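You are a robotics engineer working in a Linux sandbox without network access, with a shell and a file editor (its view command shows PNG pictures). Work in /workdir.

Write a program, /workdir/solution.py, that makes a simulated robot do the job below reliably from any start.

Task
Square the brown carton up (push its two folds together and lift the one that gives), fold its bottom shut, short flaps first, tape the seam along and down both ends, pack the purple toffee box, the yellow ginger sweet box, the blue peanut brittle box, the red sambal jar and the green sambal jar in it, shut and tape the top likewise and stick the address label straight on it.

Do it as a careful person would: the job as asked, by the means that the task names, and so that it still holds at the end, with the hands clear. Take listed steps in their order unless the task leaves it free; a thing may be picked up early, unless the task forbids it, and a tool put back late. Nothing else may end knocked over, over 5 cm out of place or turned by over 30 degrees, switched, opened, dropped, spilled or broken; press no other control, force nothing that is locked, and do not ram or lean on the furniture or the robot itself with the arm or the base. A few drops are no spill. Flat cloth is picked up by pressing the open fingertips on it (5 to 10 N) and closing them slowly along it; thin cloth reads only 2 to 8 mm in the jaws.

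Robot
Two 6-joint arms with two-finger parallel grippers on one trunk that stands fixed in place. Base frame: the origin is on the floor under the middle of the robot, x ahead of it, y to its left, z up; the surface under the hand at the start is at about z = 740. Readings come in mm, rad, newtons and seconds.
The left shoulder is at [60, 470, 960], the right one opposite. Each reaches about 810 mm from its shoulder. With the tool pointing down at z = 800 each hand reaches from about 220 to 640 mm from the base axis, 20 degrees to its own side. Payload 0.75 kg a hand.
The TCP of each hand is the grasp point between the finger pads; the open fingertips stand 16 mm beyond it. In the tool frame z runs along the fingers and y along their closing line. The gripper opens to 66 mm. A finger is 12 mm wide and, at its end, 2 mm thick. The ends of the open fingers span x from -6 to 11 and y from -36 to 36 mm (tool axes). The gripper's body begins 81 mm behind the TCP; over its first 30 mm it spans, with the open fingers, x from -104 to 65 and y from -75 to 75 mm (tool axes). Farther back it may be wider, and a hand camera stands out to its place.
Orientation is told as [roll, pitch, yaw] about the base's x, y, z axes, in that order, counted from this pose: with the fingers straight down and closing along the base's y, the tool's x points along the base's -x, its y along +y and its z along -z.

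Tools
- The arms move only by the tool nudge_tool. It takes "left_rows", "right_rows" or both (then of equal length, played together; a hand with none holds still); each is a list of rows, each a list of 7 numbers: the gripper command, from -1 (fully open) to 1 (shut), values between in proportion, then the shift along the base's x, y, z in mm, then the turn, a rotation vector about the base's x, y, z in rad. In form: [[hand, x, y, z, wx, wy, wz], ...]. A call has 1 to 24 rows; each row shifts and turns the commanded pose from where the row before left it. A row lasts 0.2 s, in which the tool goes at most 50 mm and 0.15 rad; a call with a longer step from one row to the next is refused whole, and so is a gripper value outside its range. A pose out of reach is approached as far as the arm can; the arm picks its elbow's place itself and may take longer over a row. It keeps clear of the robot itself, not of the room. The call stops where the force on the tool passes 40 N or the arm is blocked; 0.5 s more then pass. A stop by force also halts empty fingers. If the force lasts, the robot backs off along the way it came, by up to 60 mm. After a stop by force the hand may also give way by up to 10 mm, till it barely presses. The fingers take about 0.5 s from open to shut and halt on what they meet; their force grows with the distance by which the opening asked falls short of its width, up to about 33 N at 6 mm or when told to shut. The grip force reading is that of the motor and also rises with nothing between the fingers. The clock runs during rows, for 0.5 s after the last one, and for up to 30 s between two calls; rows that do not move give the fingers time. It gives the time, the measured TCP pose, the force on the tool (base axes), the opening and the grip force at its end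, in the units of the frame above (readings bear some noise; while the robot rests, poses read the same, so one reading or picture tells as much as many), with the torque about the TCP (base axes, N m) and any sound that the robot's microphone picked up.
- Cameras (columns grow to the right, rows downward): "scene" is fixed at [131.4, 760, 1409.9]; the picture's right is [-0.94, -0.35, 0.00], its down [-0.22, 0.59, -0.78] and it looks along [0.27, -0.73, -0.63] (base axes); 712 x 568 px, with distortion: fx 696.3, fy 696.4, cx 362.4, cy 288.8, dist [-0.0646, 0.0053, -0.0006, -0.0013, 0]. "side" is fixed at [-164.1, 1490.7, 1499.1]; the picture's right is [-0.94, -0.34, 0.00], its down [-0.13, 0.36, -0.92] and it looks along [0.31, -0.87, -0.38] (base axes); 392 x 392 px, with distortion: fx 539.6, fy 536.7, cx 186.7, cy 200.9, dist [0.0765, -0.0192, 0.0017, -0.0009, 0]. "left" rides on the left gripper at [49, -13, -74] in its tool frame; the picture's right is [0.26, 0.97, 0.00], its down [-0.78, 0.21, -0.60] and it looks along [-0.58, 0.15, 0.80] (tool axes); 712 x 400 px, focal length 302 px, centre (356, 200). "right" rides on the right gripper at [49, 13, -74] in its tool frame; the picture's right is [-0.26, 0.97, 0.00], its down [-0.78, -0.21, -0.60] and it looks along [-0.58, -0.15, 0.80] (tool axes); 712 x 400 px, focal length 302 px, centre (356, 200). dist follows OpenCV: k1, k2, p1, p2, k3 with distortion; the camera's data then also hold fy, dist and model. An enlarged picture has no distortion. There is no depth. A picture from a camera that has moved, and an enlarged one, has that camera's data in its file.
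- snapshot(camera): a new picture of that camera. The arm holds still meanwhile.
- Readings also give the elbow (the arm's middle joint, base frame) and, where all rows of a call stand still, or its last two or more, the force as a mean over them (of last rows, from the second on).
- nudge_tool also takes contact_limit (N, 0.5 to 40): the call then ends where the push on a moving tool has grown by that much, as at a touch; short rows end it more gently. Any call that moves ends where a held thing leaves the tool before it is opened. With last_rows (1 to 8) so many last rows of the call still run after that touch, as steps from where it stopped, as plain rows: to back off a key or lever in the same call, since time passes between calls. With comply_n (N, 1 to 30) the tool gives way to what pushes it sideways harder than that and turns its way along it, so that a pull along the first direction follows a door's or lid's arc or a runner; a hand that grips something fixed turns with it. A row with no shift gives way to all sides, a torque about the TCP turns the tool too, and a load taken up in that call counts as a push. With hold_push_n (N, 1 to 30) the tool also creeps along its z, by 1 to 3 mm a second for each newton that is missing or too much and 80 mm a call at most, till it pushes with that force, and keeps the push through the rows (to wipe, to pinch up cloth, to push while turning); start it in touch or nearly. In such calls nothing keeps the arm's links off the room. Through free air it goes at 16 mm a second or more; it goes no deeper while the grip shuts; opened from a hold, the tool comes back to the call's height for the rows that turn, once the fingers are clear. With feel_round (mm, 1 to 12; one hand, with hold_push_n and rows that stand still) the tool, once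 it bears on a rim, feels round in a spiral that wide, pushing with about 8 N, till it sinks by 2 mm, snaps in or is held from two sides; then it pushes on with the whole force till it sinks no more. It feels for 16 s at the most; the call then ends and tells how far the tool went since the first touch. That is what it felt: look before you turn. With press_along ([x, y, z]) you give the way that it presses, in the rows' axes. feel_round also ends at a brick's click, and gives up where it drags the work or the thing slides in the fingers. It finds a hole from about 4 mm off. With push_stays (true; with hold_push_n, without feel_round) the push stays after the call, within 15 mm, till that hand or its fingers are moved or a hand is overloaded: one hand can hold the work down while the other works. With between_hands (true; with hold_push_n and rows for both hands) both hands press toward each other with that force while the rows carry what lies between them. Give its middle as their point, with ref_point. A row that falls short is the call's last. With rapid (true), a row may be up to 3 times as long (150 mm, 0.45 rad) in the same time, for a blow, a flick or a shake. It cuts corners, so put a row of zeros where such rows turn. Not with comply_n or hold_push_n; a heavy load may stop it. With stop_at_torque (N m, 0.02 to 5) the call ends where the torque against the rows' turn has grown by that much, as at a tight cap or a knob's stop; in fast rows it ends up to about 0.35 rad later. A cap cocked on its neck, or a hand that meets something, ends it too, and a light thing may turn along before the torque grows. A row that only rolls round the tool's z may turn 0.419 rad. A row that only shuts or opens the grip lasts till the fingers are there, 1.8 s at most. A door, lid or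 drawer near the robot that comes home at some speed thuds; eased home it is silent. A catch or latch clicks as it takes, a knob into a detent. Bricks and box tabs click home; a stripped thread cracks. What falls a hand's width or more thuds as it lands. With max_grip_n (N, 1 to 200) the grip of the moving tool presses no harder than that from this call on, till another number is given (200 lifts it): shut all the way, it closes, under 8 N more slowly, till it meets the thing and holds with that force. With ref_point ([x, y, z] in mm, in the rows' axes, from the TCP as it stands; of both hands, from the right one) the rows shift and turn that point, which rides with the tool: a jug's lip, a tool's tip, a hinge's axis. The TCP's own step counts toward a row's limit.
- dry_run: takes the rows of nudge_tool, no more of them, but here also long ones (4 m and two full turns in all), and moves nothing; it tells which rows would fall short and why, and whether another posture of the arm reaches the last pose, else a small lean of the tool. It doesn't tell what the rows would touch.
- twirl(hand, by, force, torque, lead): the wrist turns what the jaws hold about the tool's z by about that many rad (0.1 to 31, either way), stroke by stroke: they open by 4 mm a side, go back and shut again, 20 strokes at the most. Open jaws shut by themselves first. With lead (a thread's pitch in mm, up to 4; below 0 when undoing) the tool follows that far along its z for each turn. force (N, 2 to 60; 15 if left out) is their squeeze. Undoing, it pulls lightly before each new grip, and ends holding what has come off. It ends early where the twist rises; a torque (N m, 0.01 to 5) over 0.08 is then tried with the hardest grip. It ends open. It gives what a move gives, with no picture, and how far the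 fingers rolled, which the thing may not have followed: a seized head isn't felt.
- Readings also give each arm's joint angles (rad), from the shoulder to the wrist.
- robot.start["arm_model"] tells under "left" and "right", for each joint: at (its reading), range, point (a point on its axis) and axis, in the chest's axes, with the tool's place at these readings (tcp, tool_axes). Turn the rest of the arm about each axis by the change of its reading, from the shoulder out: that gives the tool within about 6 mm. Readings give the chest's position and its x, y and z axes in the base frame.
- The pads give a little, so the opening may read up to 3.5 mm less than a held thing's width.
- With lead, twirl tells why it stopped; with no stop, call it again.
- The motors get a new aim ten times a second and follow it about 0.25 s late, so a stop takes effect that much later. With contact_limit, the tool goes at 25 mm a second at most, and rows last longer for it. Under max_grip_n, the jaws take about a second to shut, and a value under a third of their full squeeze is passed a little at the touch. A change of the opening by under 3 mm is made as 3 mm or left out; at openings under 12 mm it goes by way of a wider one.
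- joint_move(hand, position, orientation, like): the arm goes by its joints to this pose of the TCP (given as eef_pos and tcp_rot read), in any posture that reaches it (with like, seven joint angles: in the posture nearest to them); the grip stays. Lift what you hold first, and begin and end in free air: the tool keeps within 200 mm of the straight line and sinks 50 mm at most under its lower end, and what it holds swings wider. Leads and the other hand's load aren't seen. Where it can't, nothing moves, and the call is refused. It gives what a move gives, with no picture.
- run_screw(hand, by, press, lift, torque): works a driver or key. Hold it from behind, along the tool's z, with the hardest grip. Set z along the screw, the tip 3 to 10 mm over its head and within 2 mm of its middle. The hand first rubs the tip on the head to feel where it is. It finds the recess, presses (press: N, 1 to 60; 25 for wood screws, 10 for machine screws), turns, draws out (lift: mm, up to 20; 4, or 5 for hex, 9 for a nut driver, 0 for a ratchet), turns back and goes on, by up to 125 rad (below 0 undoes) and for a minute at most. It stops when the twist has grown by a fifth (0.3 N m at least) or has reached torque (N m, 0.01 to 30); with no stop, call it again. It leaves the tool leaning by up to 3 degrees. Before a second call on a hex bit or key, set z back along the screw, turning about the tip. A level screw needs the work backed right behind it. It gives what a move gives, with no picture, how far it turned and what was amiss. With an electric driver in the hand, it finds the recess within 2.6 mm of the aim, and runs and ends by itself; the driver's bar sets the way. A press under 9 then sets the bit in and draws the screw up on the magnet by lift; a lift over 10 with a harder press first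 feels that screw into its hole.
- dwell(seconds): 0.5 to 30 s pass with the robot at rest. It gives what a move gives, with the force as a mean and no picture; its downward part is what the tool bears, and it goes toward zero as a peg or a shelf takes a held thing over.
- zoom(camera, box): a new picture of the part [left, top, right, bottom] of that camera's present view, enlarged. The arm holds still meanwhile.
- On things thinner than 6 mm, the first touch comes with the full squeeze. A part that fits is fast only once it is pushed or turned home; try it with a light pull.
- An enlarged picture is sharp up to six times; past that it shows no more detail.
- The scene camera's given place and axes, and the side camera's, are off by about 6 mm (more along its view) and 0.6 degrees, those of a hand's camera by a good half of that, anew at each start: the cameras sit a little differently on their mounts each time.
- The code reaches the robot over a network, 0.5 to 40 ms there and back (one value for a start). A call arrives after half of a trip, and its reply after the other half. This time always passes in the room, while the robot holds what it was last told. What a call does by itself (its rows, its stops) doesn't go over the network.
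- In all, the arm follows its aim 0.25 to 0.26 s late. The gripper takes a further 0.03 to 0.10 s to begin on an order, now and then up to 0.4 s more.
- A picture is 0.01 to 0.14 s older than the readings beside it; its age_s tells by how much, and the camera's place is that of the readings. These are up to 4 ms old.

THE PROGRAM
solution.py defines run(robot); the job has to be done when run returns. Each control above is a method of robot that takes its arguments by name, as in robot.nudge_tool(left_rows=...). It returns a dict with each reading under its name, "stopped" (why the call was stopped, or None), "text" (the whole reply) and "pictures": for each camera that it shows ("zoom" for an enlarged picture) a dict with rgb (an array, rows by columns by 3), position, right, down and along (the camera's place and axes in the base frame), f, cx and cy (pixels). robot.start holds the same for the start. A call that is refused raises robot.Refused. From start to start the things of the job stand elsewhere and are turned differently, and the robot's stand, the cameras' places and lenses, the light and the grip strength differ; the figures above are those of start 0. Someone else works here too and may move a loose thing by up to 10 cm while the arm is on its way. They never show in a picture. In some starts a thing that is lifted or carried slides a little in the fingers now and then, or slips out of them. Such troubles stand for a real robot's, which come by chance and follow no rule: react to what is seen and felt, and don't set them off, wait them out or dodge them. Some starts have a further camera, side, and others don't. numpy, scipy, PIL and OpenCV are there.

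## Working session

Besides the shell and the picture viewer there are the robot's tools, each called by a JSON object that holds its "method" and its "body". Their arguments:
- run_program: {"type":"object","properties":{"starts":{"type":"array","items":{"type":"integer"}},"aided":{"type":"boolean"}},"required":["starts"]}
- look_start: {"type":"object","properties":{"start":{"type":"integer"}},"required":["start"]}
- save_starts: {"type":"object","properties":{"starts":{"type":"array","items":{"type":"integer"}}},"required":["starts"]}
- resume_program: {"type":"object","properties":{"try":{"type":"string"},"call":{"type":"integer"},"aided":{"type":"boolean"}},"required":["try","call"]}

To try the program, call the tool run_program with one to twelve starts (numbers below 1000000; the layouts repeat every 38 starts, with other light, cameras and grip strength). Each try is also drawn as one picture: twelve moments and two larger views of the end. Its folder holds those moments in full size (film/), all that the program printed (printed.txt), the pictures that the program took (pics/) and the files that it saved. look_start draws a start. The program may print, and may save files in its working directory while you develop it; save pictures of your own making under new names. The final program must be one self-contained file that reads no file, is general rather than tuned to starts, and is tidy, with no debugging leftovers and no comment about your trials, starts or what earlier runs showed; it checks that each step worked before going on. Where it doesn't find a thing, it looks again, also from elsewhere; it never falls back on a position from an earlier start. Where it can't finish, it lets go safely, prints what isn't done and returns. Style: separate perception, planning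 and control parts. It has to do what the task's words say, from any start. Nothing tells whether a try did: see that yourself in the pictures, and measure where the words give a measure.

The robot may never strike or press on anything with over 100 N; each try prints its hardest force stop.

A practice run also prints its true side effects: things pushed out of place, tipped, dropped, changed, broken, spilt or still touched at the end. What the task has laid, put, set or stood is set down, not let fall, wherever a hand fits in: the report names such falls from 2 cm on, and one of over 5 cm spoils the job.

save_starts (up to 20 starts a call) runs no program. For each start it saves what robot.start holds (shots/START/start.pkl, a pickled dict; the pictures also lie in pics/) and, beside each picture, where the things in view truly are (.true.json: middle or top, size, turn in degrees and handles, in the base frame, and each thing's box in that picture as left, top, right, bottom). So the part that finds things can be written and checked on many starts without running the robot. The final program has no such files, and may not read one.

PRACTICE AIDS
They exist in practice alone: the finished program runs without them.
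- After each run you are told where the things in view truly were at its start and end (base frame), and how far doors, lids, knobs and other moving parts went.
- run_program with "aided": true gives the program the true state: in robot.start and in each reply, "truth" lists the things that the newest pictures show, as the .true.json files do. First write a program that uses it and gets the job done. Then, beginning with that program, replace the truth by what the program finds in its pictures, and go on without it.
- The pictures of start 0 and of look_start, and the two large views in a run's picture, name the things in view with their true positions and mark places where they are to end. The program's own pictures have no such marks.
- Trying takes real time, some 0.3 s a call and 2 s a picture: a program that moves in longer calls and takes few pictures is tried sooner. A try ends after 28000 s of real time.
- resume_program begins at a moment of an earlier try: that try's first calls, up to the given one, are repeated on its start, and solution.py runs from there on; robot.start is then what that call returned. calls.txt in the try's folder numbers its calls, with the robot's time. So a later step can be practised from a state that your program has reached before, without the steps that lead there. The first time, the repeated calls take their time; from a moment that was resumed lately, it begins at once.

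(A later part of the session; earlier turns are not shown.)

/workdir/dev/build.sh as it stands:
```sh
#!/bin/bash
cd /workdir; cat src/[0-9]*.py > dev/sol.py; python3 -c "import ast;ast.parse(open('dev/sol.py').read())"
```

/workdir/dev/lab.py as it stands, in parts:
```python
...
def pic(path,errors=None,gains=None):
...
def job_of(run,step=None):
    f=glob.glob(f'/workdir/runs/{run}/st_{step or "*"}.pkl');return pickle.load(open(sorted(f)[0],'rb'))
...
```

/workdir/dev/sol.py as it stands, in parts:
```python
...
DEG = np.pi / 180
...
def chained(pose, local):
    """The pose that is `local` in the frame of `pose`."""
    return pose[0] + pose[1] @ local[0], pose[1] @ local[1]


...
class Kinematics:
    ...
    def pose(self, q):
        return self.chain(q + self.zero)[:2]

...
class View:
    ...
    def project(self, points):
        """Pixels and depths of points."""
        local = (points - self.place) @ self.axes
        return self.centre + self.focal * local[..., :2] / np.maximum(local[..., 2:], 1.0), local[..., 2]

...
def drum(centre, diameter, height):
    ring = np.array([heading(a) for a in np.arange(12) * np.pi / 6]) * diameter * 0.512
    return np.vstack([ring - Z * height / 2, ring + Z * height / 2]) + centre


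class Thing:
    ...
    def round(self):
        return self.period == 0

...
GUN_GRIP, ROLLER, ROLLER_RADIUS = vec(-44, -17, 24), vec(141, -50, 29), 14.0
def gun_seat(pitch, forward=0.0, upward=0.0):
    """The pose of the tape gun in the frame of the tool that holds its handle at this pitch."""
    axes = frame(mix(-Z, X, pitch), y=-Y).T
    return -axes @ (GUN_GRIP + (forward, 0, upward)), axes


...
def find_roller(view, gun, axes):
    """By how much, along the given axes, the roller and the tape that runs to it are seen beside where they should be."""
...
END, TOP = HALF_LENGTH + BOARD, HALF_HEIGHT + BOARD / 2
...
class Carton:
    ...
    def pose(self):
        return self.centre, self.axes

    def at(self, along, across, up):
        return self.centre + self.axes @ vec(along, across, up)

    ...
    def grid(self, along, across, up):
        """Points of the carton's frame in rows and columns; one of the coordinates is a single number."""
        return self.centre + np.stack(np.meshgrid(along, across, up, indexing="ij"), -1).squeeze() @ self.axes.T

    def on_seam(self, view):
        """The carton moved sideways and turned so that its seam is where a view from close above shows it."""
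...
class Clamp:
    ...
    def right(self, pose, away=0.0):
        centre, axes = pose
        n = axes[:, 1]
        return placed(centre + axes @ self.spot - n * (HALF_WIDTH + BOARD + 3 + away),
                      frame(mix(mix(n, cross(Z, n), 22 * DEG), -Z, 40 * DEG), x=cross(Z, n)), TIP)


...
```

```bash
cd /workdir; cat dev/wrap.py; cat dev/rect.py dev/last.py dev/pv.py; ls runs | tail -12; ls runs/093_start28; df -h /workdir | tail -1
```

```text
"""development wrapper: counts calls, keeps the truth, pickles the job after each step"""
import sys,pickle,time,traceback,glob
import sol
from sol import *
np.set_printoptions(precision=1,suppress=True,linewidth=170)
TRUTH={};FRESH=set()
class Proxy:
    def __init__(s,r,n=0): s._r=r;s.n=n;s.start=r.start;s.Refused=r.Refused;s.t=r.start.get('time',0);s.note(r.start)
    def note(s,o):
        if 'truth' in o:
            FRESH.clear()
            for t in o['truth']: TRUTH[t['name']]=t;FRESH.add(t['name'])
        s.t=o.get('time',s.t);return o
    def __getattr__(s,k):
        f=getattr(s._r,k)
        def g(**kw):
            s.n+=1;o=s.note(f(**kw))
            ex=[l for l in o['text'].split('\n') if 'reach' in l or 'short' in l or l.startswith('heard') and 'rip' not in l]
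            if o.get('stopped') or ex: print(f'  [{s.n}]',o.get('stopped') or '',' / '.join(ex)[:200])
            return o
        return g
REC=[]
_take=Rig.take
def take(self,reply):
    _take(self,reply)
    for a in self.arms:
        if a.sent is not None: REC.append((a.side,a.sent.copy(),a.q.copy(),a.force.copy(),np.array(reply[a.side+'_wrist_torque'])))
        if a.sent is not None and not reply.get('stopped'):
            lag=norm(a.read_pose(a.sent)[0]-a.read_pose(a.q)[0])
            if lag>72: print(f'  LAG {a.side} {lag:.0f}')
Rig.take=take
def save(job,name):
    pickle.dump(REC,open('rec.pkl','wb'))
    r=job.rig.robot;held=[o for o in vars(job).values() if getattr(o,'robot',None) is r]
    for o in held: o.robot=None
    pickle.dump((job,r.n,TRUTH),open(f'st_{name}.pkl','wb'))
    for o in held: o.robot=r
def load(spec):
    run,name=spec.split(':');return pickle.load(open(glob.glob(f'/workdir/runs/{run}*/st_{name}.pkl')[0],'rb'))
def tcarton():
    T=TRUTH;c=T.get('brown carton')
    if not c: return ''
    g=lambda n:(f"{T['brown carton '+n]['now']:.0f}" if 'brown carton '+n in T else '?')+('' if 'brown carton '+n in FRESH else '~')
    return f"T{[int(x) for x in c['centre']]} {c['yaw']:.0f}/{c['tilt']} w{g('left wall')},{g('right wall')} B "+' '.join(g(a+' bottom flap') for a in ('left','right','front','back'))+' T '+' '.join(g(a+' top flap') for a in ('left','right','front','back'))
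def tthings(job):
    o=''
    for t in job.place.goods+[job.place.blank]:
        n=t.name if 'flat' not in t.name else 'brown carton';T=TRUTH.get(n)
        if T: o+=f" {n[:4]}{t.place[:2].round()}{(t.place-vec(*T['centre'])-(heading(T['yaw']*DEG)*85 if 'brown' in n else 0))[:2].round()}{'' if n in FRESH else '~'}"
    return o.replace('.','')
def wall():
    w=[(TRUTH[n]['now'] if 'back' not in n else 180-TRUTH[n]['now']) for n in ('brown carton left wall','brown carton right wall','brown carton back wall') if n in FRESH]
    return w[0] if w else -1
def peek():
    sol.JOB.rig.robot.snapshot(camera='scene')
def sq(tag,val,miss):
    j=sol.JOB;I=lambda v:np.round(v).astype(int)
    if tag in 'lawe': peek()
    c=TRUTH['brown carton'];print(tag,val,'R',I(j.right.where),miss,I(j.right.force),'L',I(j.left.where),I(j.left.force),f"th{wall():.0f} t{c['tilt']}",I(c['centre']),c['yaw'])
def mcarton(c=None):
    c=c or sol.JOB.place.carton;I=lambda v:np.round(v).astype(int)
    return f'M{I(c.centre)} yaw{c.yaw/DEG:.0f} cor{c.corner/DEG:.0f} up{I(c.upper/DEG)} lo{I(c.lower/DEG)} sh{getattr(c,"share",0):.2f}'
def seen():
    print('  ',mcarton(),'|',tcarton())
def local(arm):
    c=sol.JOB.place.carton;I=lambda v:np.round(v).astype(int);return f"{arm.side[0].upper()}{I((arm.where-c.centre)@c.axes)}m{I(arm.miss@c.axes)}F{I(arm.force@c.axes)}"
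def fl(tag):
    j=sol.JOB;peek();print(' ',tag,local(j.left),local(j.right),tcarton())
def say(*a): print('  ',*[round(float(x),2) if isinstance(x,(float,np.floating)) else x for x in a])
def true_frame():
    c=TRUTH['brown carton'];m=sol.JOB.place.carton;yaw=m.yaw+wrap(c['yaw']*DEG-m.yaw,np.pi);R=rot_z(yaw);p=vec(*c['centre'])
    return p+R[:,1]*85*np.sign((m.centre-p)@R[:,1]),R
def tp(tag):
    j=sol.JOB;peek();r=j.right;o=''
    if 'red tape gun' in FRESH:
        g=TRUTH['red tape gun'];C=vec(*g['centre']);G=r.now[1]@j.gun_hand.seat[1]
        G=rot(cross(G@unit([93.6,17,0]),unit(C-vec(*g['handles'][0]))))@G;p,R=true_frame()
        o=f"true{np.round((C+G@vec(141,-50,0)-p)@R).astype(int)}"
    t=tcarton().split(' T ')[0]
    print(' ',np.round(tag).astype(int) if isinstance(tag,tuple) else tag,local(r),o,f'w{r.width:.0f}',local(j.left).split('m')[0],t.split(' w')[0],j.rig.heard.replace('heard:',''));j.rig.heard=''
def snap(*c):
    for x in c: sol.JOB.rig.robot.snapshot(camera=x)
def main(robot,resume=None,until=None,then=None,steps=None):
    sys.stdout=open('log.txt','w',buffering=1);t0=time.time();todo=list(Job.STEPS)
    if resume:
        job,n,T=load(resume);TRUTH.update(T);p=Proxy(robot,n)
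        for o in vars(job).values():
            if hasattr(o,'robot'): o.robot=p
        for a in job.rig.arms: a.weight=getattr(a,'weight',0.)
        name=resume.split(':')[1]
        if not hasattr(job,'work'): job.work=WORK_PLACES[0]
        name={'place_blank':'clear_room'}.get(name,name)
        if name=='pack': job.place.goods=[]
        if job.place.label.place[0]>850: job.place.label.place=at_height(T['address label']['centre'],TABLE)
        if name in todo: todo=todo[todo.index(name)+1:]
    else: p=Proxy(robot);job=Job(p)
    if steps is not None: todo=steps
    sol.DEV=sys.modules[__name__];sol.JOB=job
    try:
        for name in todo:
            getattr(job,name)();save(job,name);print(f'== {name} call {p.n} sim {p.t:.0f} real {time.time()-t0:.0f}',tcarton())
            if name==until: break
        if then: then(job);save(job,'then');print('== then',p.n)
    except Exception:
        import traceback as tb;e=sys.exc_info();print('FAIL',repr(e[1])[:160],'@',' > '.join(f'{f.name}:{f.lineno}' for f in tb.extract_tb(e[2])[1:]));save(job,'fail');print('== fail',p.n)
        for c in ('scene',): p.snapshot(camera=c);print(tcarton())
def zoom(half=150):
    j=sol.JOB;v=j.eyes.look('scene');px,d=v.project(j.place.carton.centre);h=half*v.focal[0]/d
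    j.rig.robot.zoom(camera='scene',box=[int(x) for x in np.clip((px[0]-h*1.2,px[1]-h,px[0]+h*1.2,px[1]+h),0,(711,567,711,567))])
def cl(pose):
    j=sol.JOB;peek();T=TRUTH;I=lambda v:np.round(v).astype(int)
    f=[T[n] for n in FRESH if 'back' in n and 'flap' in n or 'front' in n and 'flap' in n];w=[T[n] for n in FRESH if 'wall' in n]
    if not f or not w or 'brown carton' not in FRESH: return print('  ?')
    s=vec(*f[0]['axis']);s*=np.sign(s@pose[1][:,0]);z=vec(*w[0]['axis']);z*=np.sign(z@pose[1][:,2]);R=frame(z,x=s);c=vec(*T['brown carton']['centre'])+R[:,1]*86.8
    p,A=j.left.now;tips=[(p+A@vec(2.5,k*34,16)-c)@R for k in (-1,1)]
    print('  err',I(c-pose[0]),'rot',I(rotvec(R@pose[1].T)@pose[1]/DEG),'L',I(tips[0]),I(tips[1]),'R',I((j.right.where-c)@R),'F',I(j.left.force),I(j.right.force))
def pk(tag,thing):
    j=sol.JOB;snap('left' if tag=='out' else 'scene');T=TRUTH[thing.name];c=j.place.carton;I=lambda v:np.round(v).astype(int)
    print(' ',thing.name[:4],tag,local(j.left),f'w{j.left.width:.0f}',I((vec(*T['centre'])-c.centre)@c.axes),T['yaw'],T['tilt'],'' if thing.name in FRESH else '~',tcarton().split(' w')[0])

def zoomat(p,half=110,src='scene'):
    j=sol.JOB;v=j.eyes.look(src);px,d=v.project(p);h=half*v.focal[0]/d
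    j.rig.robot.zoom(camera=src,box=[int(x) for x in np.clip((px[0]-h*1.2,px[1]-h,px[0]+h*1.2,px[1]+h),0,(711,567,711,567))])
def lb(tag):
    j=sol.JOB;r=j.right;I=lambda v:np.round(v).astype(int);zoomat(r.where+r.now[1][:,2]*30 if tag!='end' else j.place.carton.centre+Z*50);T=TRUTH['address label']
    print(' ',tag,'R',I(r.where),I(r.miss),I(r.force),f'w{r.width:.1f}',I(T['centre']),T['yaw'],T['tilt'],T['foot_top_z'],'' if 'address label' in FRESH else '~',I(TRUTH['label feeder']['centre']),j.rig.heard);j.rig.heard=''
from lab import *
def face(v,c,k,res=.5):
    """k: 1 far wall, -1 near wall, 0 top"""
    a,b=np.meshgrid(np.arange(-100,100,res),np.arange(70,-70,-res))
    P=np.stack([a*0+124*k,a*k,b],-1) if k else np.stack([a*1.4,b*1.4,a*0+53],-1)
    px,d=v.project(c.centre+P@c.axes.T);im=cv2.remap(v.rgb,*px.astype(np.float32).transpose(2,0,1),cv2.INTER_CUBIC)
    for z in range(-50,51,10): cv2.line(im,(0,int((70-z)/res)),(10+10*(z%50==0),int((70-z)/res)),(0,255,0),1)
    cv2.putText(im,getattr(v,'name','')+f' {k}',(24,14),0,.5,(255,255,0),1)
    n=c.axes[:,0]*k if k else Z;w=v.place-(c.at(124*k,0,0) if k else c.at(0,0,53))
    return im,unit(w)@n/norm(w)*v.focal[0]*(v.colours_at(c.centre+P[::9,::9]@c.axes.T)!=DARK).mean()
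def montage(ims,n=4):
    ims+=[ims[0]*0]*(-len(ims)%n);cv2.imwrite('/workdir/dev/v.png',np.vstack([np.hstack(ims[i:i+n]) for i in range(0,len(ims),n)])[...,::-1])
if __name__=='__main__':
    ims=[]
    for spec in sys.argv[1:]:
        run,step,lo,hi=spec.split(':');j=job_of(run,step)[0]
        V=[pic(p,j.eyes.errors) for p in pics(run) if int(lo)<=int(p.split('/')[-1].split('_')[0])<=int(hi)]
        for k in (1,-1): ims+=[x[0] for x in sorted((face(v,j.place.carton,k) for v in V),key=lambda x:-x[1])[:2]]
    montage(ims)
"""last.py run n [w]: montage of the last n pictures of any source"""
import sys,glob,cv2,numpy as np
run,n=sys.argv[1],int(sys.argv[2]);w=int(sys.argv[3]) if len(sys.argv)>3 else 520
f=sorted(glob.glob(f'/workdir/runs/{run}*/pics/*.png'),key=lambda p:(p.split('/')[-3],int(p.split('/')[-1].split('_')[0])))
if len(sys.argv)>4: f=[x for x in f if any(k in x for k in sys.argv[4].split(','))]
ims=[]
for x in f[-n:]:
    im=cv2.imread(x);h=w*3//4;k=min(w/im.shape[1],h/im.shape[0]);im=cv2.resize(im,None,fx=k,fy=k,interpolation=cv2.INTER_AREA if k<1 else cv2.INTER_CUBIC)
    o=np.zeros((h,w,3),np.uint8);o[:im.shape[0],:im.shape[1]]=im[:h,:w];cv2.putText(o,x.split('/')[-1][:-4],(4,14),0,.5,(0,255,255),1);ims.append(o)
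n=min(len(ims),max(1,1600//w));ims+=[ims[0]*0]*(-len(ims)%n)
cv2.imwrite('/workdir/dev/v.png',np.vstack([np.hstack(ims[i:i+n]) for i in range(0,len(ims),n)]))
"""pv.py run source first count [crop x0 y0 x1 y1]: montage of a run's pictures"""
import sys,glob,cv2,numpy as np
run,src=sys.argv[1:3];f=sorted(glob.glob(f'/workdir/runs/{run}*/pics/*_{src}.png'),key=lambda p:int(p.split('/')[-1].split('_')[0]))
sel=sys.argv[3];f=[f[int(i)] for i in sel.split(',')] if ',' in sel else f[slice(*[int(x) if x else None for x in sel.split(':')])]
ims=[]
for x in f:
    im=cv2.imread(x)
    if len(sys.argv)>4:
        x0,y0,x1,y1=map(int,sys.argv[4:8]);im=im[y0:y1,x0:x1]
    w=int(sys.argv[8]) if len(sys.argv)>8 else 400
    im=cv2.resize(im,(w,im.shape[0]*w//im.shape[1]),interpolation=cv2.INTER_AREA if im.shape[1]>w else cv2.INTER_CUBIC);cv2.putText(im,x.split('/')[-1][:-4],(4,14),0,.5,(0,255,255),1);ims.append(im)
n=min(len(ims),max(1,1600//w));ims+=[ims[0]*0]*(-len(ims)%n)
cv2.imwrite('/workdir/dev/v.png',np.vstack([np.hstack(ims[i:i+n]) for i in range(0,len(ims),n)]))
089_start26
090_start26
091_start26
092_start26
093_start0
093_start1
093_start13
093_start19
093_start20
093_start28
093_start3
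093_start9
calls.txt
film
film.png
log.txt
pics
printed.txt
rec.pkl
solution.py
st_bring_back.pkl
st_clear_room.pkl
st_fail.pkl
st_pack.pkl
st_shut_bottom.pkl
st_shut_top.pkl
st_square_up.pkl
st_stand_up.pkl
st_survey.pkl
st_tape.pkl
st_tape_top.pkl
st_turn_over.pkl
/dev/vda        252G  4.5G   77G   6% /
```

```bash
cd /workdir; grep -n -A62 "== tape call" runs/093_start28/log.txt | cut -c1-200 | head -70
```

```text
80:== tape call 334 sim 441 real 751 T[336, -135, 876] -38/90 w88,88~ B 91 90 90 90 T -0~ 0~ 0~ 2
81-  err [-13   3   0] rot [0 0 0] L [  1  97 -19] [-67  97 -18] R [-33 -85 -13] F [10  8  0] [ -9 -11   3]
82-  err [-14   1   1] rot [-1  0  0] L [  3  95 -19] [-65  94 -17] R [-32 -87 -14] F [ 5  8 -2] [ -6 -12   0]
83-  err [-12   1   3] rot [-2  0  1] L [  5  92 -19] [-63  92 -18] R [-31 -90 -15] F [ 2  9 -1] [ -2 -12   1]
84-  err [-13   0   2] rot [0 0 0] L [ 48  91 -15] [-20  90 -15] R [ 14 -90 -13] F [-2 12  0] [ -1 -13  -1]
85-  err [-18  -1  -9] rot [  2 -12   0] L [ 50  90 -21] [-16  90  -7] R [ 14 -90 -14] F [-1 17  0] [  0 -17  -4]
86-  err [-15   2 -12] rot [ 2 -7  0] L [ 54  90 -22] [-13  89 -14] R [ 14 -91 -15] F [ 3 15 -1] [  0 -15  -3]
87-  err [ -3   1 -23] rot [  2 -39  -1] L [ 40  89 -43] [-13  89   0] R [ 12 -90 -14] F [ 0 18  2] [  1 -18  -3]
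88-  err [  6   0 -18] rot [  4 -39   0] L [ 37  88 -42] [-16  88   0] R [ 12 -91 -14] F [-3 18  4] [  2 -17  -2]
89-  err [ 15   2 -14] rot [  4 -38  -2] L [ 34  87 -38] [-19  87   5] R [ 12 -90 -13] F [-3 17 -1] [  1 -18   0]
90-  err [22  2  4] rot [  4 -39  -2] L [ 34  88 -35] [-18  89   8] R [ 13 -90 -13] F [-2 16 -1] [  1 -16   2]
91-  err [22  3 19] rot [  0 -31  -1] L [ 39  89 -25] [-19  89  10] R [ 11 -91 -13] F [ 2 15  3] [  2 -15   1]
92-  err [18  2 13] rot [-1 -7 -1] L [ 44  89 -11] [-23  90  -3] R [ 12 -91 -13] F [-2 17  4] [  3 -18   2]
93-  err [15  1  4] rot [ 2  0 -1] L [ 44  89 -15] [-24  90 -15] R [ 11 -91 -13] F [-1 11  1] [ -1 -10   0]
94-   M[388  72 794] yaw2 cor90 up[0 0 0 0] lo[90 90 90 90] sh0.98 | T[384, -16, 792] 180/90 w88~,88~ B 90~ 90~ 90~ 90~ T -0~ 0~ 0~ 1
95-== turn_over call 374 sim 486 real 833 T[384, -16, 792] 180/90 w88~,88~ B 90~ 90~ 90~ 90~ T -0~ 0~ 0~ 1
96-  red  low L[-90  33  13]m[ 0  1 -1]F[ 1  1 -1] w49 [-86  35  15] 65.0 22  T[384, -16, 792] 180/90
97-  red  at L[-98  38 -12]m[ 0 -1  2]F[ 1 -2 -2] w49 [-94  38 -10] 65.0 22  T[384, -16, 792] 180/90
98-   True (np.float64(2544.0), np.float64(0.9960845732184808)) [-86.8  49.3 -46.8]
99-  gree low L[-86 -34  10]m[-1  0 -1]F[-1  1 -1] w49 [-86 -31  14] -7.0 22  T[384, -16, 792] 180/90
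100-  gree at L[-94 -39 -10]m[ 0  1 -2]F[ 1 -1  1] w49 [-95 -36  -6] -7.0 23  T[384, -16, 792] 180/90
101-   True (np.float64(2370.0), np.float64(0.9957983193277311)) [-87.7 -33.1 -46.8]
102-  purp low L[12 32 -9]m[ 0  1 -2]F[0 0 0] w47 [ 3 30  0] -178.0 19  T[384, -16, 792] 180/90
103-  purp at L[  1  34 -33]m[-1 -1  0]F[ 2 -2  4] w47 [ -8  32 -24] -178.0 19  T[384, -16, 792] 180/90
104-   True (np.float64(1936.0), np.float64(0.8310796308220648)) [ -0.9  35.6 -46.8]
105-  blue low L[ 15 -41  -6]m[-1  0 -3]F[ 0 -1  0] w44 [  6 -34   5] 2.0 25  T[384, -16, 792] 180/90
106-  blue at L[  3 -45 -30]m[-1 -1 -1]F[ 1 -1  0] w44 [ -7 -40 -19] 2.0 24  T[384, -16, 792] 180/90
107-   True (np.float64(1779.0), np.float64(0.7747582916337793)) [ -0.4 -44.2 -46.8]
108-  yell low L[-15  37  24]m[ 1  1 -1]F[0 0 0] w49 [-20  35  33] -178.0 22  T[384, -16, 792] 180/90
109-  yell at L[-17  41   0]m[3 2 1]F[ 1 -1  0] w49 [-23  39   8] -179.0 22  T[384, -16, 792] 180/90
110-   True (np.float64(2354.5999628305435), np.float64(0.7387907471654463)) [-16.2  45.5 -14.8]
111-== pack call 461 sim 632 real 1034 T[384, -16, 792] 180/90 w88,88 B 90~ 90~ 90~ 90 T -0 0 0 1
112-  err [-8  1 -2] rot [0 0 0] L [-1 91 15] [-69  91  15] R [-36 -91  19] F [-3 12  1] [ -1 -13   0]
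113-  err [-9  1 -2] rot [0 0 1] L [ 3 95 17] [-65  94  17] R [-34 -88  14] F [ 1 11  1] [-1 -6  0]
114-  err [-9  2 -2] rot [0 0 1] L [ 4 97 22] [-64  97  21] R [-36 -86  14] F [ 2 11  1] [-4 -4  0]
115-   M[403 -86 794] yaw-37 cor90 up[0 0 0 0] lo[90 90 90 90] sh0.97 | T[343, -158, 792] 143/90 w88~,88~ B 90~ 90~ 90~ 90~ T -0 0~ 0 1~
116-== bring_back call 479 sim 664 real 1075 T[343, -158, 792] 143/90 w88~,88~ B 90~ 90~ 90~ 90~ T -0 0~ 0 1~
117-  take L[-122   20  116]m[ 0  2 -1]F[1 0 1] R[124   5 112]m[-2  3  2]F[0 2 1] T[343, -158, 792] 143/90 w88,88 B 90 90~ 90~ 90~ T -0 0 0 1
118-  20 L[-85  29 112]m[-1 -7  3]F[-8  3  1] R[ 89   8 105]m[-3  0 10]F[6 5 2] T[342, -158, 792] 142/90 w88,88 B 90 90~ 90~ 90~ T 18 20 0 1
119-  45 L[-61  28 100]m[ 0 -5  2]F[-6  2  1] R[72  4 99]m[-11   4   3]F[7 4 1] T[340, -159, 792] 142/90 w88,88 B 90 90~ 90~ 90~ T 37 45 0 1
120-  70 L[-44  24  81]m[ 0 -1 -1]F[-1  2  3] R[49  6 81]m[-4  1 -1]F[4 1 3] T[340, -159, 792] 142/90 w88,88 B 90 90~ 90~ 90~ T 66 67 0 1
121-  88 L[-39  23  62]m[-1  0 -2]F[1 1 4] R[41  6 62]m[-2  0 -2]F[ 2 -1  4] T[340, -159, 792] 142/90 w88,88 B 90 90~ 90~ 90~ T 84 84 0 1
122-  115 L[-39  23  61]m[-1  0 -1]F[1 1 3] R[40  6 23]m[3 2 3]F[0 3 1] T[340, -159, 792] 142/90 w88,88 B 90 90~ 90~ 90 T 116 85 0~ 1
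123-  135 L[-39  22  62]m[-1  0 -2]F[1 1 3] R[51  8  4]m[4 1 0]F[-2  0  1] T[340, -159, 792] 142/90 w88,88~ B 90 90~ 90 90 T 132 85 0~ 1
124-  148 L[-39  23  61]m[ 0  0 -1]F[1 1 4] R[64 10 -4]m[ 2 -1 -3]F[-3  1  1] T[340, -159, 792] 142/90 w88,88~ B 90 90~ 90 90 T 145 85 0~ 1
125-  148 L[-40  23  60]m[0 0 0]F[1 1 3] R[66 10 -6]m[ 0 -1 -2]F[-3  0  2] T[340, -159, 792] 142/90 w88,88~ B 90 90~ 90 90 T 147 85 0~ 1
126-  96 L[-39  21  52]m[ 0  2 -1]F[0 1 2] R[ 37   7 140]m[5 0 6]F[ 0  0 -2] T[340, -159, 792] 142/90 w88~,88 B 90~ 90~ 90 90 T 89 93 0 1
127-  take L[-39  20  51]m[ 0  2 -1]F[0 1 4] R[  0 -84 120]m[ 0 -1 -6]F[0 0 1] T[340, -159, 792] 142/90 w88~,88 B 90~ 90~ 90 90 T 89 93 0 1
128-  15 L[-40  21  51]m[0 2 0]F[0 2 3] R[  2 -53 117]m[-2 -1 -1]F[ 1 -7  0] T[349, -153, 792] 145/90 w88~,88 B 90~ 90~ 90 90 T 89 94 10 1
129-  35 L[-39  20  50]m[0 2 1]F[0 0 3] R[  3 -32 112]m[-2  0 -3]F[ 1 -6  6] T[349, -153, 792] 145/90 w88~,88 B 90~ 90~ 90 90 T 89 94 29 1
130-  55 L[-39  20  50]m[0 2 1]F[0 2 3] R[  2 -17  96]m[ 0  1 -1]F[ 1 -2  6] T[349, -153, 792] 145/90 w88~,88 B 90~ 90~ 90 90 T 89 94 50 1
131-  72 L[-39  20  50]m[0 2 1]F[0 2 3] R[ 3 -7 79]m[0 0 1]F[1 1 7] T[349, -153, 792] 145/90 w88~,88 B 90~ 90~ 90 90 T 89 94 70 1
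132-  88 L[-40  21  49]m[0 2 2]F[-1  2  2] R[ 4 -5 60]m[0 2 4]F[1 0 8] T[349, -153, 792] 145/90 w88~,88 B 90~ 90~ 90 90 T 90 94 90 1
133-  90 L[-40  21  49]m[0 2 2]F[-1  2  3] R[ 4 -4 60]m[0 1 1]F[ 1 -1 12] T[349, -153, 792] 145/90 w88~,88 B 90~ 90~ 90 90 T 90 94 90 1
134-   M[409 -81 794] yaw-35 cor90 up[90 86 90  0] lo[90 90 90 90] sh0.98 | T[349, -153, 792] 145/90 w88,88~ B 90 90~ 90 90~ T 90 90 90 1
135-  take L[-59  82 124]m[ -1   1 -10]F[1 0 1] R[  1 -13  60]m[0 2 1]F[-1  0 17] T[349, -153, 792] 145/90 w88,88~ B 90 90~ 90 90~ T 90 90 90 1
136-  15 L[-66  46 114]m[5 6 3]F[-5  7  1] R[  1 -13  60]m[0 2 2]F[-1  0 18] T[349, -153, 792] 145/90 w88,88~ B 90 90~ 90 90~ T 90 90 90 19
137-  35 L[-64  29 107]m[2 2 2]F[-4  5  4] R[  1 -13  60]m[0 2 2]F[-1 -1 16] T[349, -153, 792] 145/90 w88,88~ B 90 90~ 90 90~ T 90 90 90 35
138-  55 L[-64  16  96]m[ 2 -1  0]F[-2  2  4] R[  1 -13  60]m[0 2 2]F[-1  1 17] T[349, -153, 792] 145/90 w88,88 B 90~ 90~ 90 90~ T 90 90 90 53
139-  72 L[-63   7  80]m[ 0 -1  0]F[-5  2  9] R[  1 -13  59]m[0 2 2]F[-1 -2 15] T[349, -153, 792] 145/90 w88,88 B 90~ 90~ 90 90~ T 90 90 90 71
140-  88 L[-59   5  76]m[ -4  -4 -13]F[-11   5  19] R[  1 -14  59]m[0 3 2]F[-1 -3 17] T[349, -153, 792] 145/90 w88,88 B 90~ 90~ 90 90~ T 90 90 90 75
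141-  90 L[-60   4  60]m[-4 -2  0]F[-3  1 14] R[  2 -13  60]m[0 2 1]F[-1  0 17] T[349, -153, 792] 145/90 w88,88 B 90~ 90~ 90 90~ T 90 90 90 90
142-  both L[-56   2  53]m[-4 -2  1]F[ 0  1 14] R[  2 -13  60]m[0 2 1]F[-1  0 17] T[349, -153, 792] 145/90 w88,88 B 90~ 90~ 90 90~ T 90 90 90 90
```

```bash
cd /workdir; sed -n 50,80p runs/093_start28/log.txt | cut -c1-170; echo; sed -n 143,180p runs/093_start28/log.txt | cut -c1-170; tail -12 runs/093_start28/printed.txt | cut -c1-300
```

```text
  both L[-58   5  56]m[-2 -5 -1]F[-3  4 12] R[-32  -3  63]m[ 1  0 -2]F[ 3 -1  6] T[338, -138, 876] -38/90 w88,88 B 91 90 90 90 T -0 0~ 0~ 0~
  end L[-58  -1  55]m[-2  1 -1]F[ 3  3 17] R[  9 -50 152]m[10 -2 -1]F[0 3 0] T[335, -142, 876] -38/90 w88,88~ B 91 90 90 90 T -0 0~ 0~ -1
== shut_bottom call 259 sim 350 real 555 T[335, -142, 876] -38/90 w88,88~ B 91 90 90 90 T -0 0~ 0~ -1
   gun 21.8 [ 0.8 -1.4  0.1]
   seat 47.91 [-2.3  1.8] 50550.0 0.95
   M[398 -76 876] yaw-38 cor90 up[90 90 90 90] lo[0 0 0 0] sh1.00 | T[334, -143, 876] -38/90 w88,88~ B 91 90 90 90 T -0 0~ 0~ -1~
  bring R[169   2  81]m[ 1 -1 -3]F[-4 -4 -7] true[173   9  81] w22 L[-62   5  56] T[334, -143, 876] -38/90 
  start R[150  -1  -8]m[0 1 2]F[-2 -2 -4] true[154   7  -7] w22 L[-62   5  56] T[334, -143, 876] -38/90 
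  land R[135  -4 -17]m[ 2  4 11]F[ 6  4 -4] true[140   4 -17] w22 L[-62   5  56] T[334, -143, 876] -38/90 
  [138  -6 -18] R[132   1   0]m[ 5 -1 -6]F[ 0 -5 -6] true[140  10  -1] w22 L[-62   5  56] T[334, -143, 876] -38/90 
  [138  20 -18] R[130   1  16]m[ 8 -1  4]F[ 4  0 -5] true[141  10  12] w22 L[-62   5  56] T[334, -143, 876] -38/90  rip
  [138  46 -18] R[129   1  42]m[ 8 -1  4]F[ 5  0 -7] true[140   9  38] w22 L[-63   5  56] T[333, -143, 876] -38/90  rip
  [112  72  -6] R[115   1  69]m[-3 -1  4]F[ 2  4 -2] true[124   9  68] w22 L[-62   5  56] T[333, -143, 876] -38/90 
  land R[116   1  65]m[-4 -1  1]F[2 3 0] true[124  11  65] w22 L[-62   5  56] T[333, -143, 876] -38/90  rip
  [112  66  -4] R[116  -6  65]m[-4  6  1]F[ 0 -4 -5] true[124   2  65] w22 L[-63   4  56] T[333, -143, 876] -38/90 
  [80 66  2] R[83 -1 65]m[-3  1  2]F[1 4 1] true[89  5 65] w22 L[-63   4  56] T[333, -143, 876] -38/90  rip
  [45 66  8] R[48 -1 64]m[-2  1  3]F[1 3 2] true[53  6 65] w22 L[-63   4  56] T[333, -143, 876] -38/90  rip
  left off R[47  0 65]m[-2  0  1]F[1 4 3] true[53  9 65] w22 L[-72  -3  69] T[333, -143, 876] -38/90 
  left on R[46  0 65]m[0 0 1]F[2 3 1] true[51  5 66] w22 L[-44  60  55] T[335, -141, 876] -38/90 
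  [10 66 16] R[11 -1 64]m[-1  1  2]F[0 3 2] true[17  3 66] w22 L[-43  61  55] T[335, -140, 876] -38/90  rip
  [-30  66  25] R[-34  -3  64]m[4 3 2]F[ 1 -3 -3] true[-28   1  66] w22 L[-44  61  55] T[335, -140, 876] -38/90  rip
  [-75  66  35] R[-77  -3  64]m[2 3 3]F[ 2 -2 -2] true[-70   2  66] w22 L[-44  61  55] T[335, -140, 876] -38/90  rip
  [-118   66   44] R[-121   -1   63]m[3 1 3]F[ 3 -2 -2] true[-115    2   65] w22 L[-44  61  55] T[335, -140, 876] -38/90 
  [-140   44   50] R[-136    3   56]m[ -4  -3 -12]F[ 0  1 -4] true[-131    7   59] w22 L[-44  61  55] T[335, -140, 876] -38/90 
  land R[-134   -1   39]m[-3  1  7]F[-6  4 -4] true[-131    4   38] w22 L[-43  62  56] T[335, -140, 876] -38/90 
  [-138   46   50] R[-131   -2   57]m[ -7   2 -10]F[ 2 -4 -4] true[-131    3   56] w22 L[-43  62  55] T[336, -140, 876] -38/90 
  [-138   22   50] R[-130    0   24]m[-8  0 -2]F[-7  2 -4] true[-133    4   20] w22 L[-43  62  55] T[336, -140, 876] -38/90  snap, rip
  [-138    0   50] R[-129    0    4]m[-8  0 -4]F[-6  1 -4] true[-132    3    1] w22 L[-43  62  55] T[336, -140, 876] -38/90 
  [323]  heard: snap
  [-240  110   10] R[-246   -1  114]m[ 6  1 -4]F[ 3 -4 -7] true[-248    5  118] w22 L[-43  62  55] T[336, -140, 876] -38/90  snap
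== tape call 334 sim 441 real 751 T[336, -135, 876] -38/90 w88,88~ B 91 90 90 90 T -0~ 0~ 0~ 2

  end L[-57   2  53]m[-3 -2  1]F[ 8 -2 18] R[ 50 -58 148]m[ 1 -3  3]F[1 3 0] T[349, -153, 792] 145/90 w88~,88 B 90~ 90~ 90 90 T 90 90 90 90
== shut_top call 545 sim 734 real 1218 T[349, -153, 792] 145/90 w88~,88 B 90~ 90~ 90 90 T 90 90 90 90
   gun 21.8 [-1.2  1.1 -0.3]
   seat 48.28 [-2.   2.8] 45501.0 0.95
   M[404 -75 794] yaw-32 cor90 up[90 90 90 90] lo[90 90 90 90] sh0.98 | T[349, -153, 792] 145/90 w88~,88 B 90~ 90~ 90~ 90 T 90 90 90 90
  bring R[183  -4  83]m[-1  0 -5]F[-3 -3 -5] true[179  18  86] w22 L[-49   2  53] T[349, -153, 792] 145/90 
  start R[149   1  -6]m[ 1 -1  0]F[ 0 -1 -3] true[145  20  -2] w22 L[-49   2  53] T[349, -152, 792] 145/90 
  land R[136  -8 -18]m[ 1  8 12]F[ 5  3 -4] true[134  11 -15] w22 L[-49   2  53] T[349, -152, 792] 145/90 
  [138  -6 -18] R[134   2   2]m[ 4 -2 -8]F[ 0 -4 -5] true[134  22   3] w22 L[-49   2  53] T[349, -152, 792] 145/90 
  [138  20 -18] R[133   0  12]m[5 0 8]F[ 4  0 -6] true[135  19  12] w22 L[-49   2  53] T[349, -152, 792] 145/90 
  [138  46 -18] R[131   0  42]m[7 0 4]F[ 6  2 -6] true[135  19  43] w22 L[-49   2  53] T[349, -152, 792] 145/90 
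  [112  72  -6] R[111   0  68]m[0 0 4]F[ 3  4 -4] true[113  18  71] w22 L[-49   2  53] T[349, -152, 792] 145/90 
  land R[114   0  62]m[-2  0  4]F[ 3  4 -2] true[113  17  65] w22 L[-49   2  53] T[349, -152, 792] 145/90 
  [112  66  -4] R[114   0  62]m[-3  0  4]F[1 1 0] true[113  16  65] w22 L[-49   2  53] T[349, -152, 792] 145/90 
  [80 66  2] R[86 -5 61]m[-6  5  5]F[3 3 0] true[83 11 65] w22 L[-49   2  53] T[349, -152, 792] 145/90  rip
  [45 66  8] R[47  0 62]m[-2  0  5]F[1 4 1] true[47 12 65] w22 L[-49   2  53] T[349, -152, 792] 145/90  rip
  left off R[47 -1 61]m[-2  1  5]F[2 3 1] true[45 10 65] w22 L[-62  -3  64] T[349, -152, 792] 145/90 
  left on R[47 -1 62]m[-2  1  5]F[1 2 1] true[45 12 65] w22 L[-45  59  52] T[349, -152, 792] 145/90 
  [10 66 16] R[12 -2 61]m[-1  2  6]F[1 3 1] true[ 9 10 66] w22 L[-45  59  53] T[349, -152, 792] 145/90  rip
  [-30  66  25] R[-31  -4  60]m[1 4 6]F[1 0 1] true[-32   4  66] w22 L[-45  58  52] T[349, -152, 792] 145/90  rip
  [-75  66  35] R[-78  -3  60]m[3 3 7]F[ 2 -2 -1] true[-80   3  66] w22 L[-44  59  53] T[349, -152, 792] 145/90  rip, rip
  [-118   66   44] R[-125   -3   55]m[ 7  3 11]F[ 1 -2 -4] true[-130   -2   61] w22 L[-44  59  53] T[349, -152, 792] 145/90  rip
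  [-140   44   50] R[-133    5   56]m[ -6  -5 -11]F[ 0  1 -2] true[-139    8   62] w22 L[-45  59  52] T[349, -152, 792] 145/90 
  land R[-131    1   41]m[-7 -1  6]F[-5  3 -5] true[-138    2   44] w22 L[-45  59  52] T[349, -152, 792] 145/90 
  [-138   46   50] R[-127   -1   53]m[-10   1  -7]F[ 0 -3 -3] true[-135    0   55] w22 L[-45  59  52] T[349, -152, 792] 145/90 
  [-138   22   50] R[-127    0   27]m[-11   0  -5]F[-4  0 -2] true[-139    1   27] w22 L[-45  59  52] T[349, -152, 792] 145/90  rip
  [-138    0   50] R[-126    1    5]m[-12  -1  -5]F[-4  1 -2] true[-138    2    4] w22 L[-45  59  52] T[349, -152, 792] 145/90 
  [606]  heard: snap
  [-240  110   10] R[-247    2  101]m[ 7 -2  9]F[ 0  0 -7] true[-257   -3  107] w22 L[-45  59  53] T[349, -152, 792] 145/90  snap
== tape_top call 618 sim 824 real 1430 T[350, -148, 792] 146/90 w88~,88 B 90~ 90~ 90~ 90 T 90 90 90 90
   label [ 691.5 -197.7  740. ] -31.55 (np.float64(14310.0), np.float64(0.9420299395627159))
  [630] stopped in row 3 (right hand): the force on the tool passed its limit at 52 N (the readings are from after the stop); the commanded pose is now the measured one 
FAIL Touch('an arm could not go on: stopped in row 3 (right hand): the force on the tool passed its limit at 52 N (the readings are from after the stop); the command @ ta
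== fail 631
T[350, -148, 792] 146/90 w88,88~ B 90 90~ 90~ 90~ T 90 90~ 90 90
```

```bash
cd /workdir; python3 - <<'E'
import cv2,numpy as np
f=['runs/093_start28/pics/299_left.png','runs/093_start28/pics/587_left.png','runs/093_start3/pics/289_left.png','runs/091_start26/pics/615_left.png']
g=[x.replace('299_left','300_right').replace('587_left','588_right').replace('289_left','290_right').replace('615_left','616_right') for x in f[:2]]
im=[cv2.imread(x) for x in f+g]
cv2.imwrite('dev/v.png',np.vstack([np.hstack(im[i:i+2]) for i in (0,2,4)]))
E
```

```text
(no output)
```

View /workdir/dev/v.png

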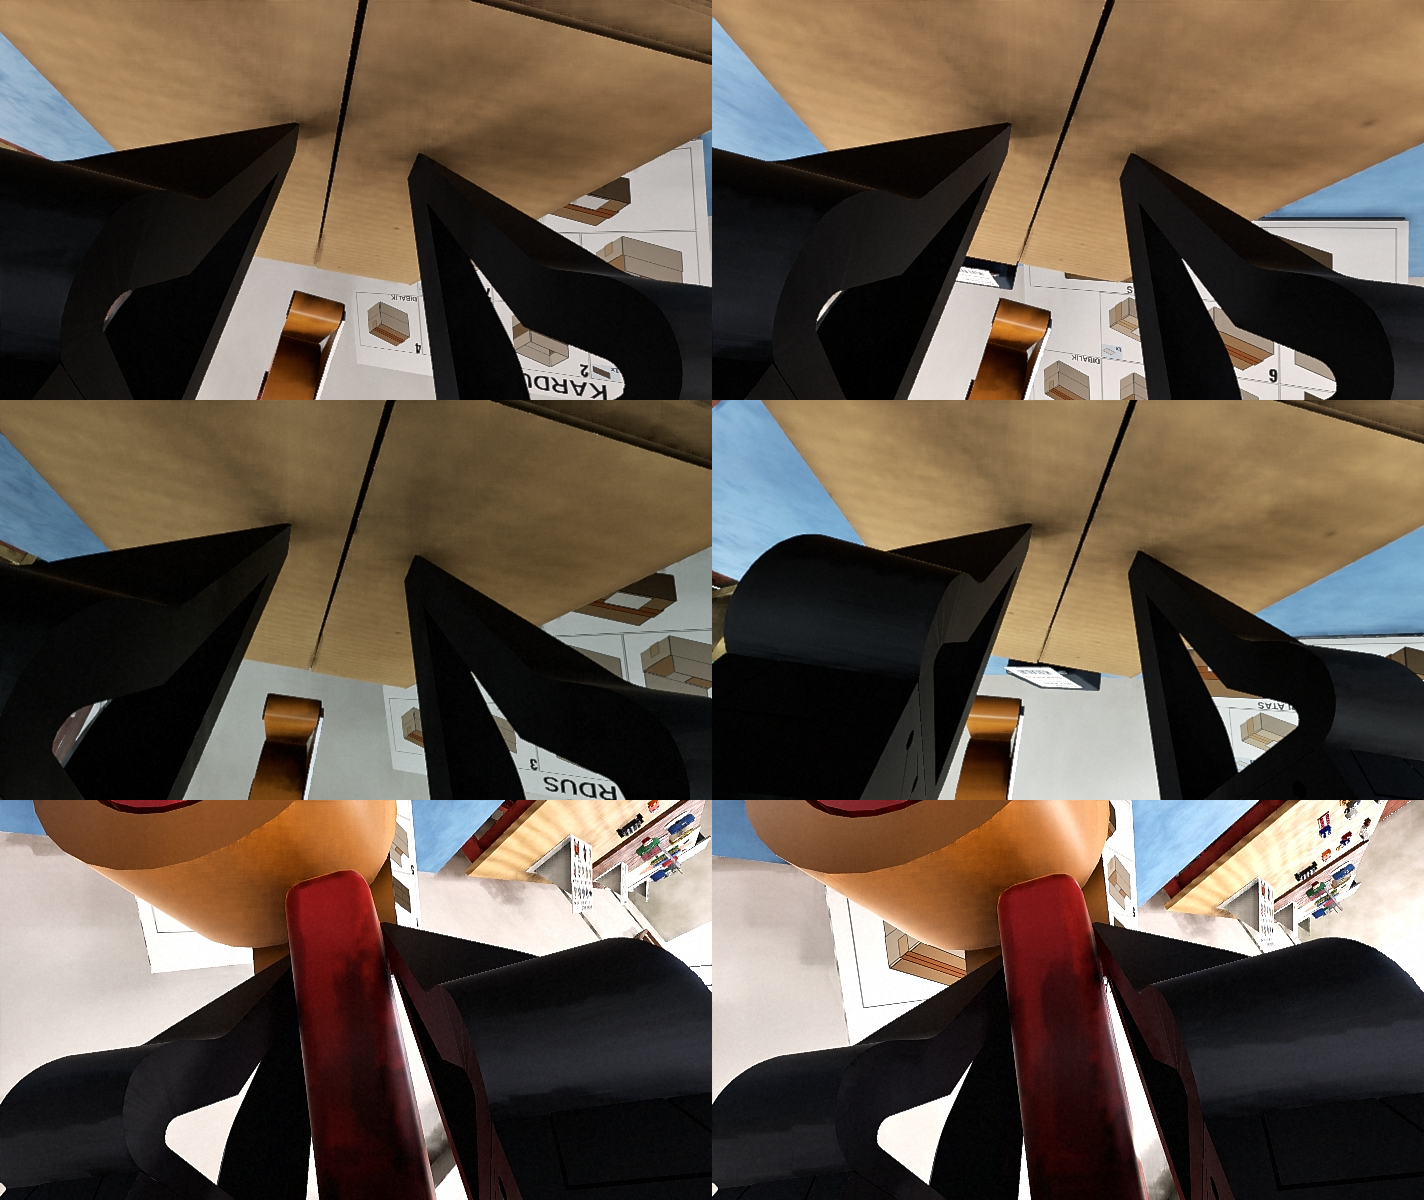

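```bash
cd /workdir; bash dev/build.sh; cat > dev/t10.py <<'E'
from lab import *
import sol,wrap as W
sol.DEV=W
ims=[]
for run,n,step,seat,tr in (('093_start28',299,'tape',(47.9,-2.3,1.8),'173 9 81'),('093_start28',587,'tape_top',(48.3,-2,2.8),'179 18 86'),('093_start3',289,'tape',(38.9,-5.5,8.3),'-3'),('091_start26',615,'tape_top',(38.4,-1.2,1.4),'-31')):
    j=job_of(run,step)[0];e=j.eyes
    v=pic(f'/workdir/runs/{run}/pics/{n}_left.png',e.errors,getattr(e,'gains',None));r=pic(f'/workdir/runs/{run}/pics/{n+1}_right.png',e.errors)
    c=j.place.carton;tool=j.right.pose(r.q);gun=chained(tool,gun_seat(seat[0]*DEG,*seat[1:]))
    c2=c.on_seam(v);roller=gun[0]+gun[1]@ROLLER
    off=find_roller(v,gun,c2.axes[:,1:])
    print(run,n,'old',(roller-c.centre)@c.axes,'new',(roller+c2.axes[:,1:]@off-c2.centre)@c2.axes,'true',tr, 'yaw',c2.yaw/DEG)
    im=v.rgb.copy()
    for P,col in ((c2.grid(np.arange(-60,125,8.),[0],TOP),(0,255,0)),(np.array([c2.at(END,a,TOP) for a in range(-80,81,8)]),(0,255,0)),(drum(ROLLER,22,48)@gun[1].T+gun[0],(255,0,0)),(drum(ROLLER,22,48)@gun[1].T+gun[0]+c2.axes[:,1:]@off,(0,0,255))):
        for p in v.project(P)[0]: cv2.circle(im,tuple(p.round().astype(int)),1,col,-1)
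    ims.append(cv2.resize(im[150:,180:480],None,fx=1.3,fy=1.3))
cv2.imwrite('v.png',np.hstack(ims)[...,::-1])
E
cd dev; python3 t10.py
```

```text
   seam -1.0 0.46 0.41
   roller [5.7 0.5] 1932.8 0.99
093_start28 299 old [169.4   2.4  81.2] new [169.4   7.8  81.7] true 173 9 81 yaw -37.88197540047092
   seam -4.0 -3.44 0.39
   roller [3.1 1.9] 2000.1 0.99
093_start28 587 old [183.3  -2.9  83.9] new [182.9  15.2  85.8] true 179 18 86 yaw -34.9680722291382
   seam -0.5 0.0 0.43
   roller [11.1  4.1] 1936.5 0.98
093_start3 289 old [172.1 -19.   78.9] new [172.1  -7.4  83. ] true -3 yaw -36.20794578425389
   seam -1.5 0.0 0.44
   roller [3.1 4.6] 1901.3 0.98
091_start26 615 old [177.6 -35.1  87.5] new [177.6 -30.5  92.1] true -31 yaw -34.98104232193485
```

View /workdir/dev/v.png

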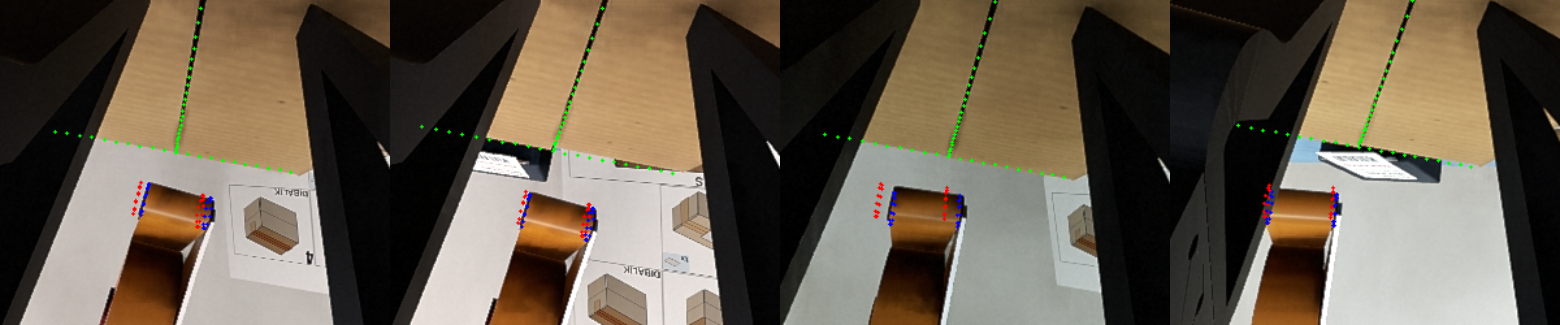

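```bash
cd /workdir; grep -A27 "== shut_bottom" runs/093_start3/log.txt | cut -c1-150; cat runs/093_start28/calls.txt | sed -n 316,324p | cut -c1-200
```

```text
== shut_bottom call 253 sim 328 real 524 T[335, -143, 878] -35/90 w88,88~ B 90 90 90 90 T -0 0~ 3 0~
   gun 21.8 [-1.2  0.2  0.4]
   seat 38.94 [-5.5  8.3] 51208.0 0.98
   M[387 -77 876] yaw-36 cor90 up[90 90 90 90] lo[0 0 0 0] sh1.00 | T[334, -144, 878] -36/90 w88,88~ B 90 90 90 90 T -0 0~ 3~ 0~
  bring R[172 -19  78]m[ 0  1 -2]F[-3 -3 -6] true[173  -3  81] w22 L[-61   2  54] T[334, -144, 878] -36/90 
  start R[148   1  -7]m[ 2 -1  1]F[ 2  2 -4] true[148  15  -4] w22 L[-61   2  54] T[334, -144, 878] -36/90 
  land R[137  -3  -7]m[1 3 1]F[ 6  3 -3] true[140  12  -3] w22 L[-62   0  54] T[333, -144, 877] -36/90 
  [138  -6 -18] R[133   1   3]m[ 5 -1 -9]F[ 1 -3 -4] true[140  17   6] w22 L[-62   0  54] T[332, -144, 877] -36/90 
  [138  20 -18] R[132   0  17]m[6 0 3]F[ 3  1 -6] true[139  14  17] w22 L[-62   0  54] T[332, -144, 877] -36/90 
  [138  46 -18] R[130  -1  42]m[8 1 4]F[ 4  0 -7] true[139  15  42] w22 L[-63  -1  54] T[331, -145, 877] -36/90  rip
  [112  72  -6] R[112   0  70]m[0 0 2]F[ 3  3 -3] true[115  16  74] w22 L[-63  -1  54] T[331, -145, 877] -36/90 
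  land R[114   0  62]m[-2  0  4]F[ 2  3 -2] true[117  17  66] w22 L[-63  -1  54] T[331, -145, 877] -36/90 
  [112  66  -4] R[117  -6  61]m[-5  6  5]F[-1 -2 -2] true[119  12  66] w22 L[-63  -1  54] T[330, -145, 876] -36/90 
  [80 66  2] R[88 -1 60]m[-8  1  6]F[2 3 2] true[91 15 66] w22 L[-63  -1  54] T[330, -145, 876] -36/90  rip
  [45 66  8] R[48  1 61]m[-3 -1  6]F[0 3 2] true[52 15 66] w22 L[-63  -1  54] T[330, -145, 876] -36/90  rip
  left off R[48  1 61]m[-3 -1  6]F[2 2 3] true[49 15 66] w22 L[-70 -14  72] T[332, -144, 876] -36/90 
  left on R[48  1 61]m[-3 -1  5]F[0 3 2] true[50 13 66] w22 L[-45  62  53] T[332, -142, 876] -36/90 
  [10 66 16] R[12  0 61]m[-2  0  5]F[1 2 1] true[13 10 66] w22 L[-45  62  53] T[333, -142, 876] -36/90  rip
  [-30  66  25] R[-30  -3  62]m[0 3 5]F[ 0 -2  0] true[-31   7  66] w22 L[-45  62  53] T[333, -142, 876] -36/90  rip, rip
  [-75  66  35] R[-72  -3  63]m[-3  3  4]F[ 2 -3  1] true[-72   6  66] w22 L[-45  62  52] T[333, -142, 876] -36/90  rip, rip
  [-118   66   44] R[-120   -4   62]m[2 4 4]F[ 1 -2  1] true[-121    7   66] w22 L[-45  62  52] T[333, -142, 876] -36/90  rip
  [-140   44   50] R[-136   -1   50]m[-4  1 -5]F[ 1  0 -2] true[-138   10   53] w22 L[-45  62  52] T[333, -142, 876] -36/90 
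  land R[-131    0   38]m[-7  0  8]F[-4  3 -4] true[-134   11   40] w22 L[-45  62  52] T[333, -142, 876] -36/90 
  [-138   46   50] R[-127   -2   51]m[-11   2  -5]F[-1 -2 -5] true[-135    9   49] w22 L[-45  62  52] T[333, -142, 876] -36/90 
  [-138   22   50] R[-126    1   31]m[-12  -1  -9]F[-4  0 -2] true[-135   11   27] w22 L[-44  63  52] T[333, -142, 876] -36/90 
  [-138    0   50] R[-125    0    4]m[-12   0  -4]F[-4  1 -2] true[-134   10   -1] w22 L[-44  63  52] T[333, -142, 876] -36/90 
  [314]  heard: snap
  [-240  110   10] R[-245    1  108]m[ 5 -1  2]F[ 1 -2 -6] true[-253   12  109] w22 L[-45  63  52] T[333, -142, 876] -36/90  snap
316 408.7 s snapshot
317 409.6 s nudge_tool
318 409.7 s snapshot
319 411.1 s nudge_tool
320 411.1 s snapshot
321 412.3 s nudge_tool
322 412.3 s snapshot
323 417.7 s nudge_tool
324 418.4 s nudge_tool
```

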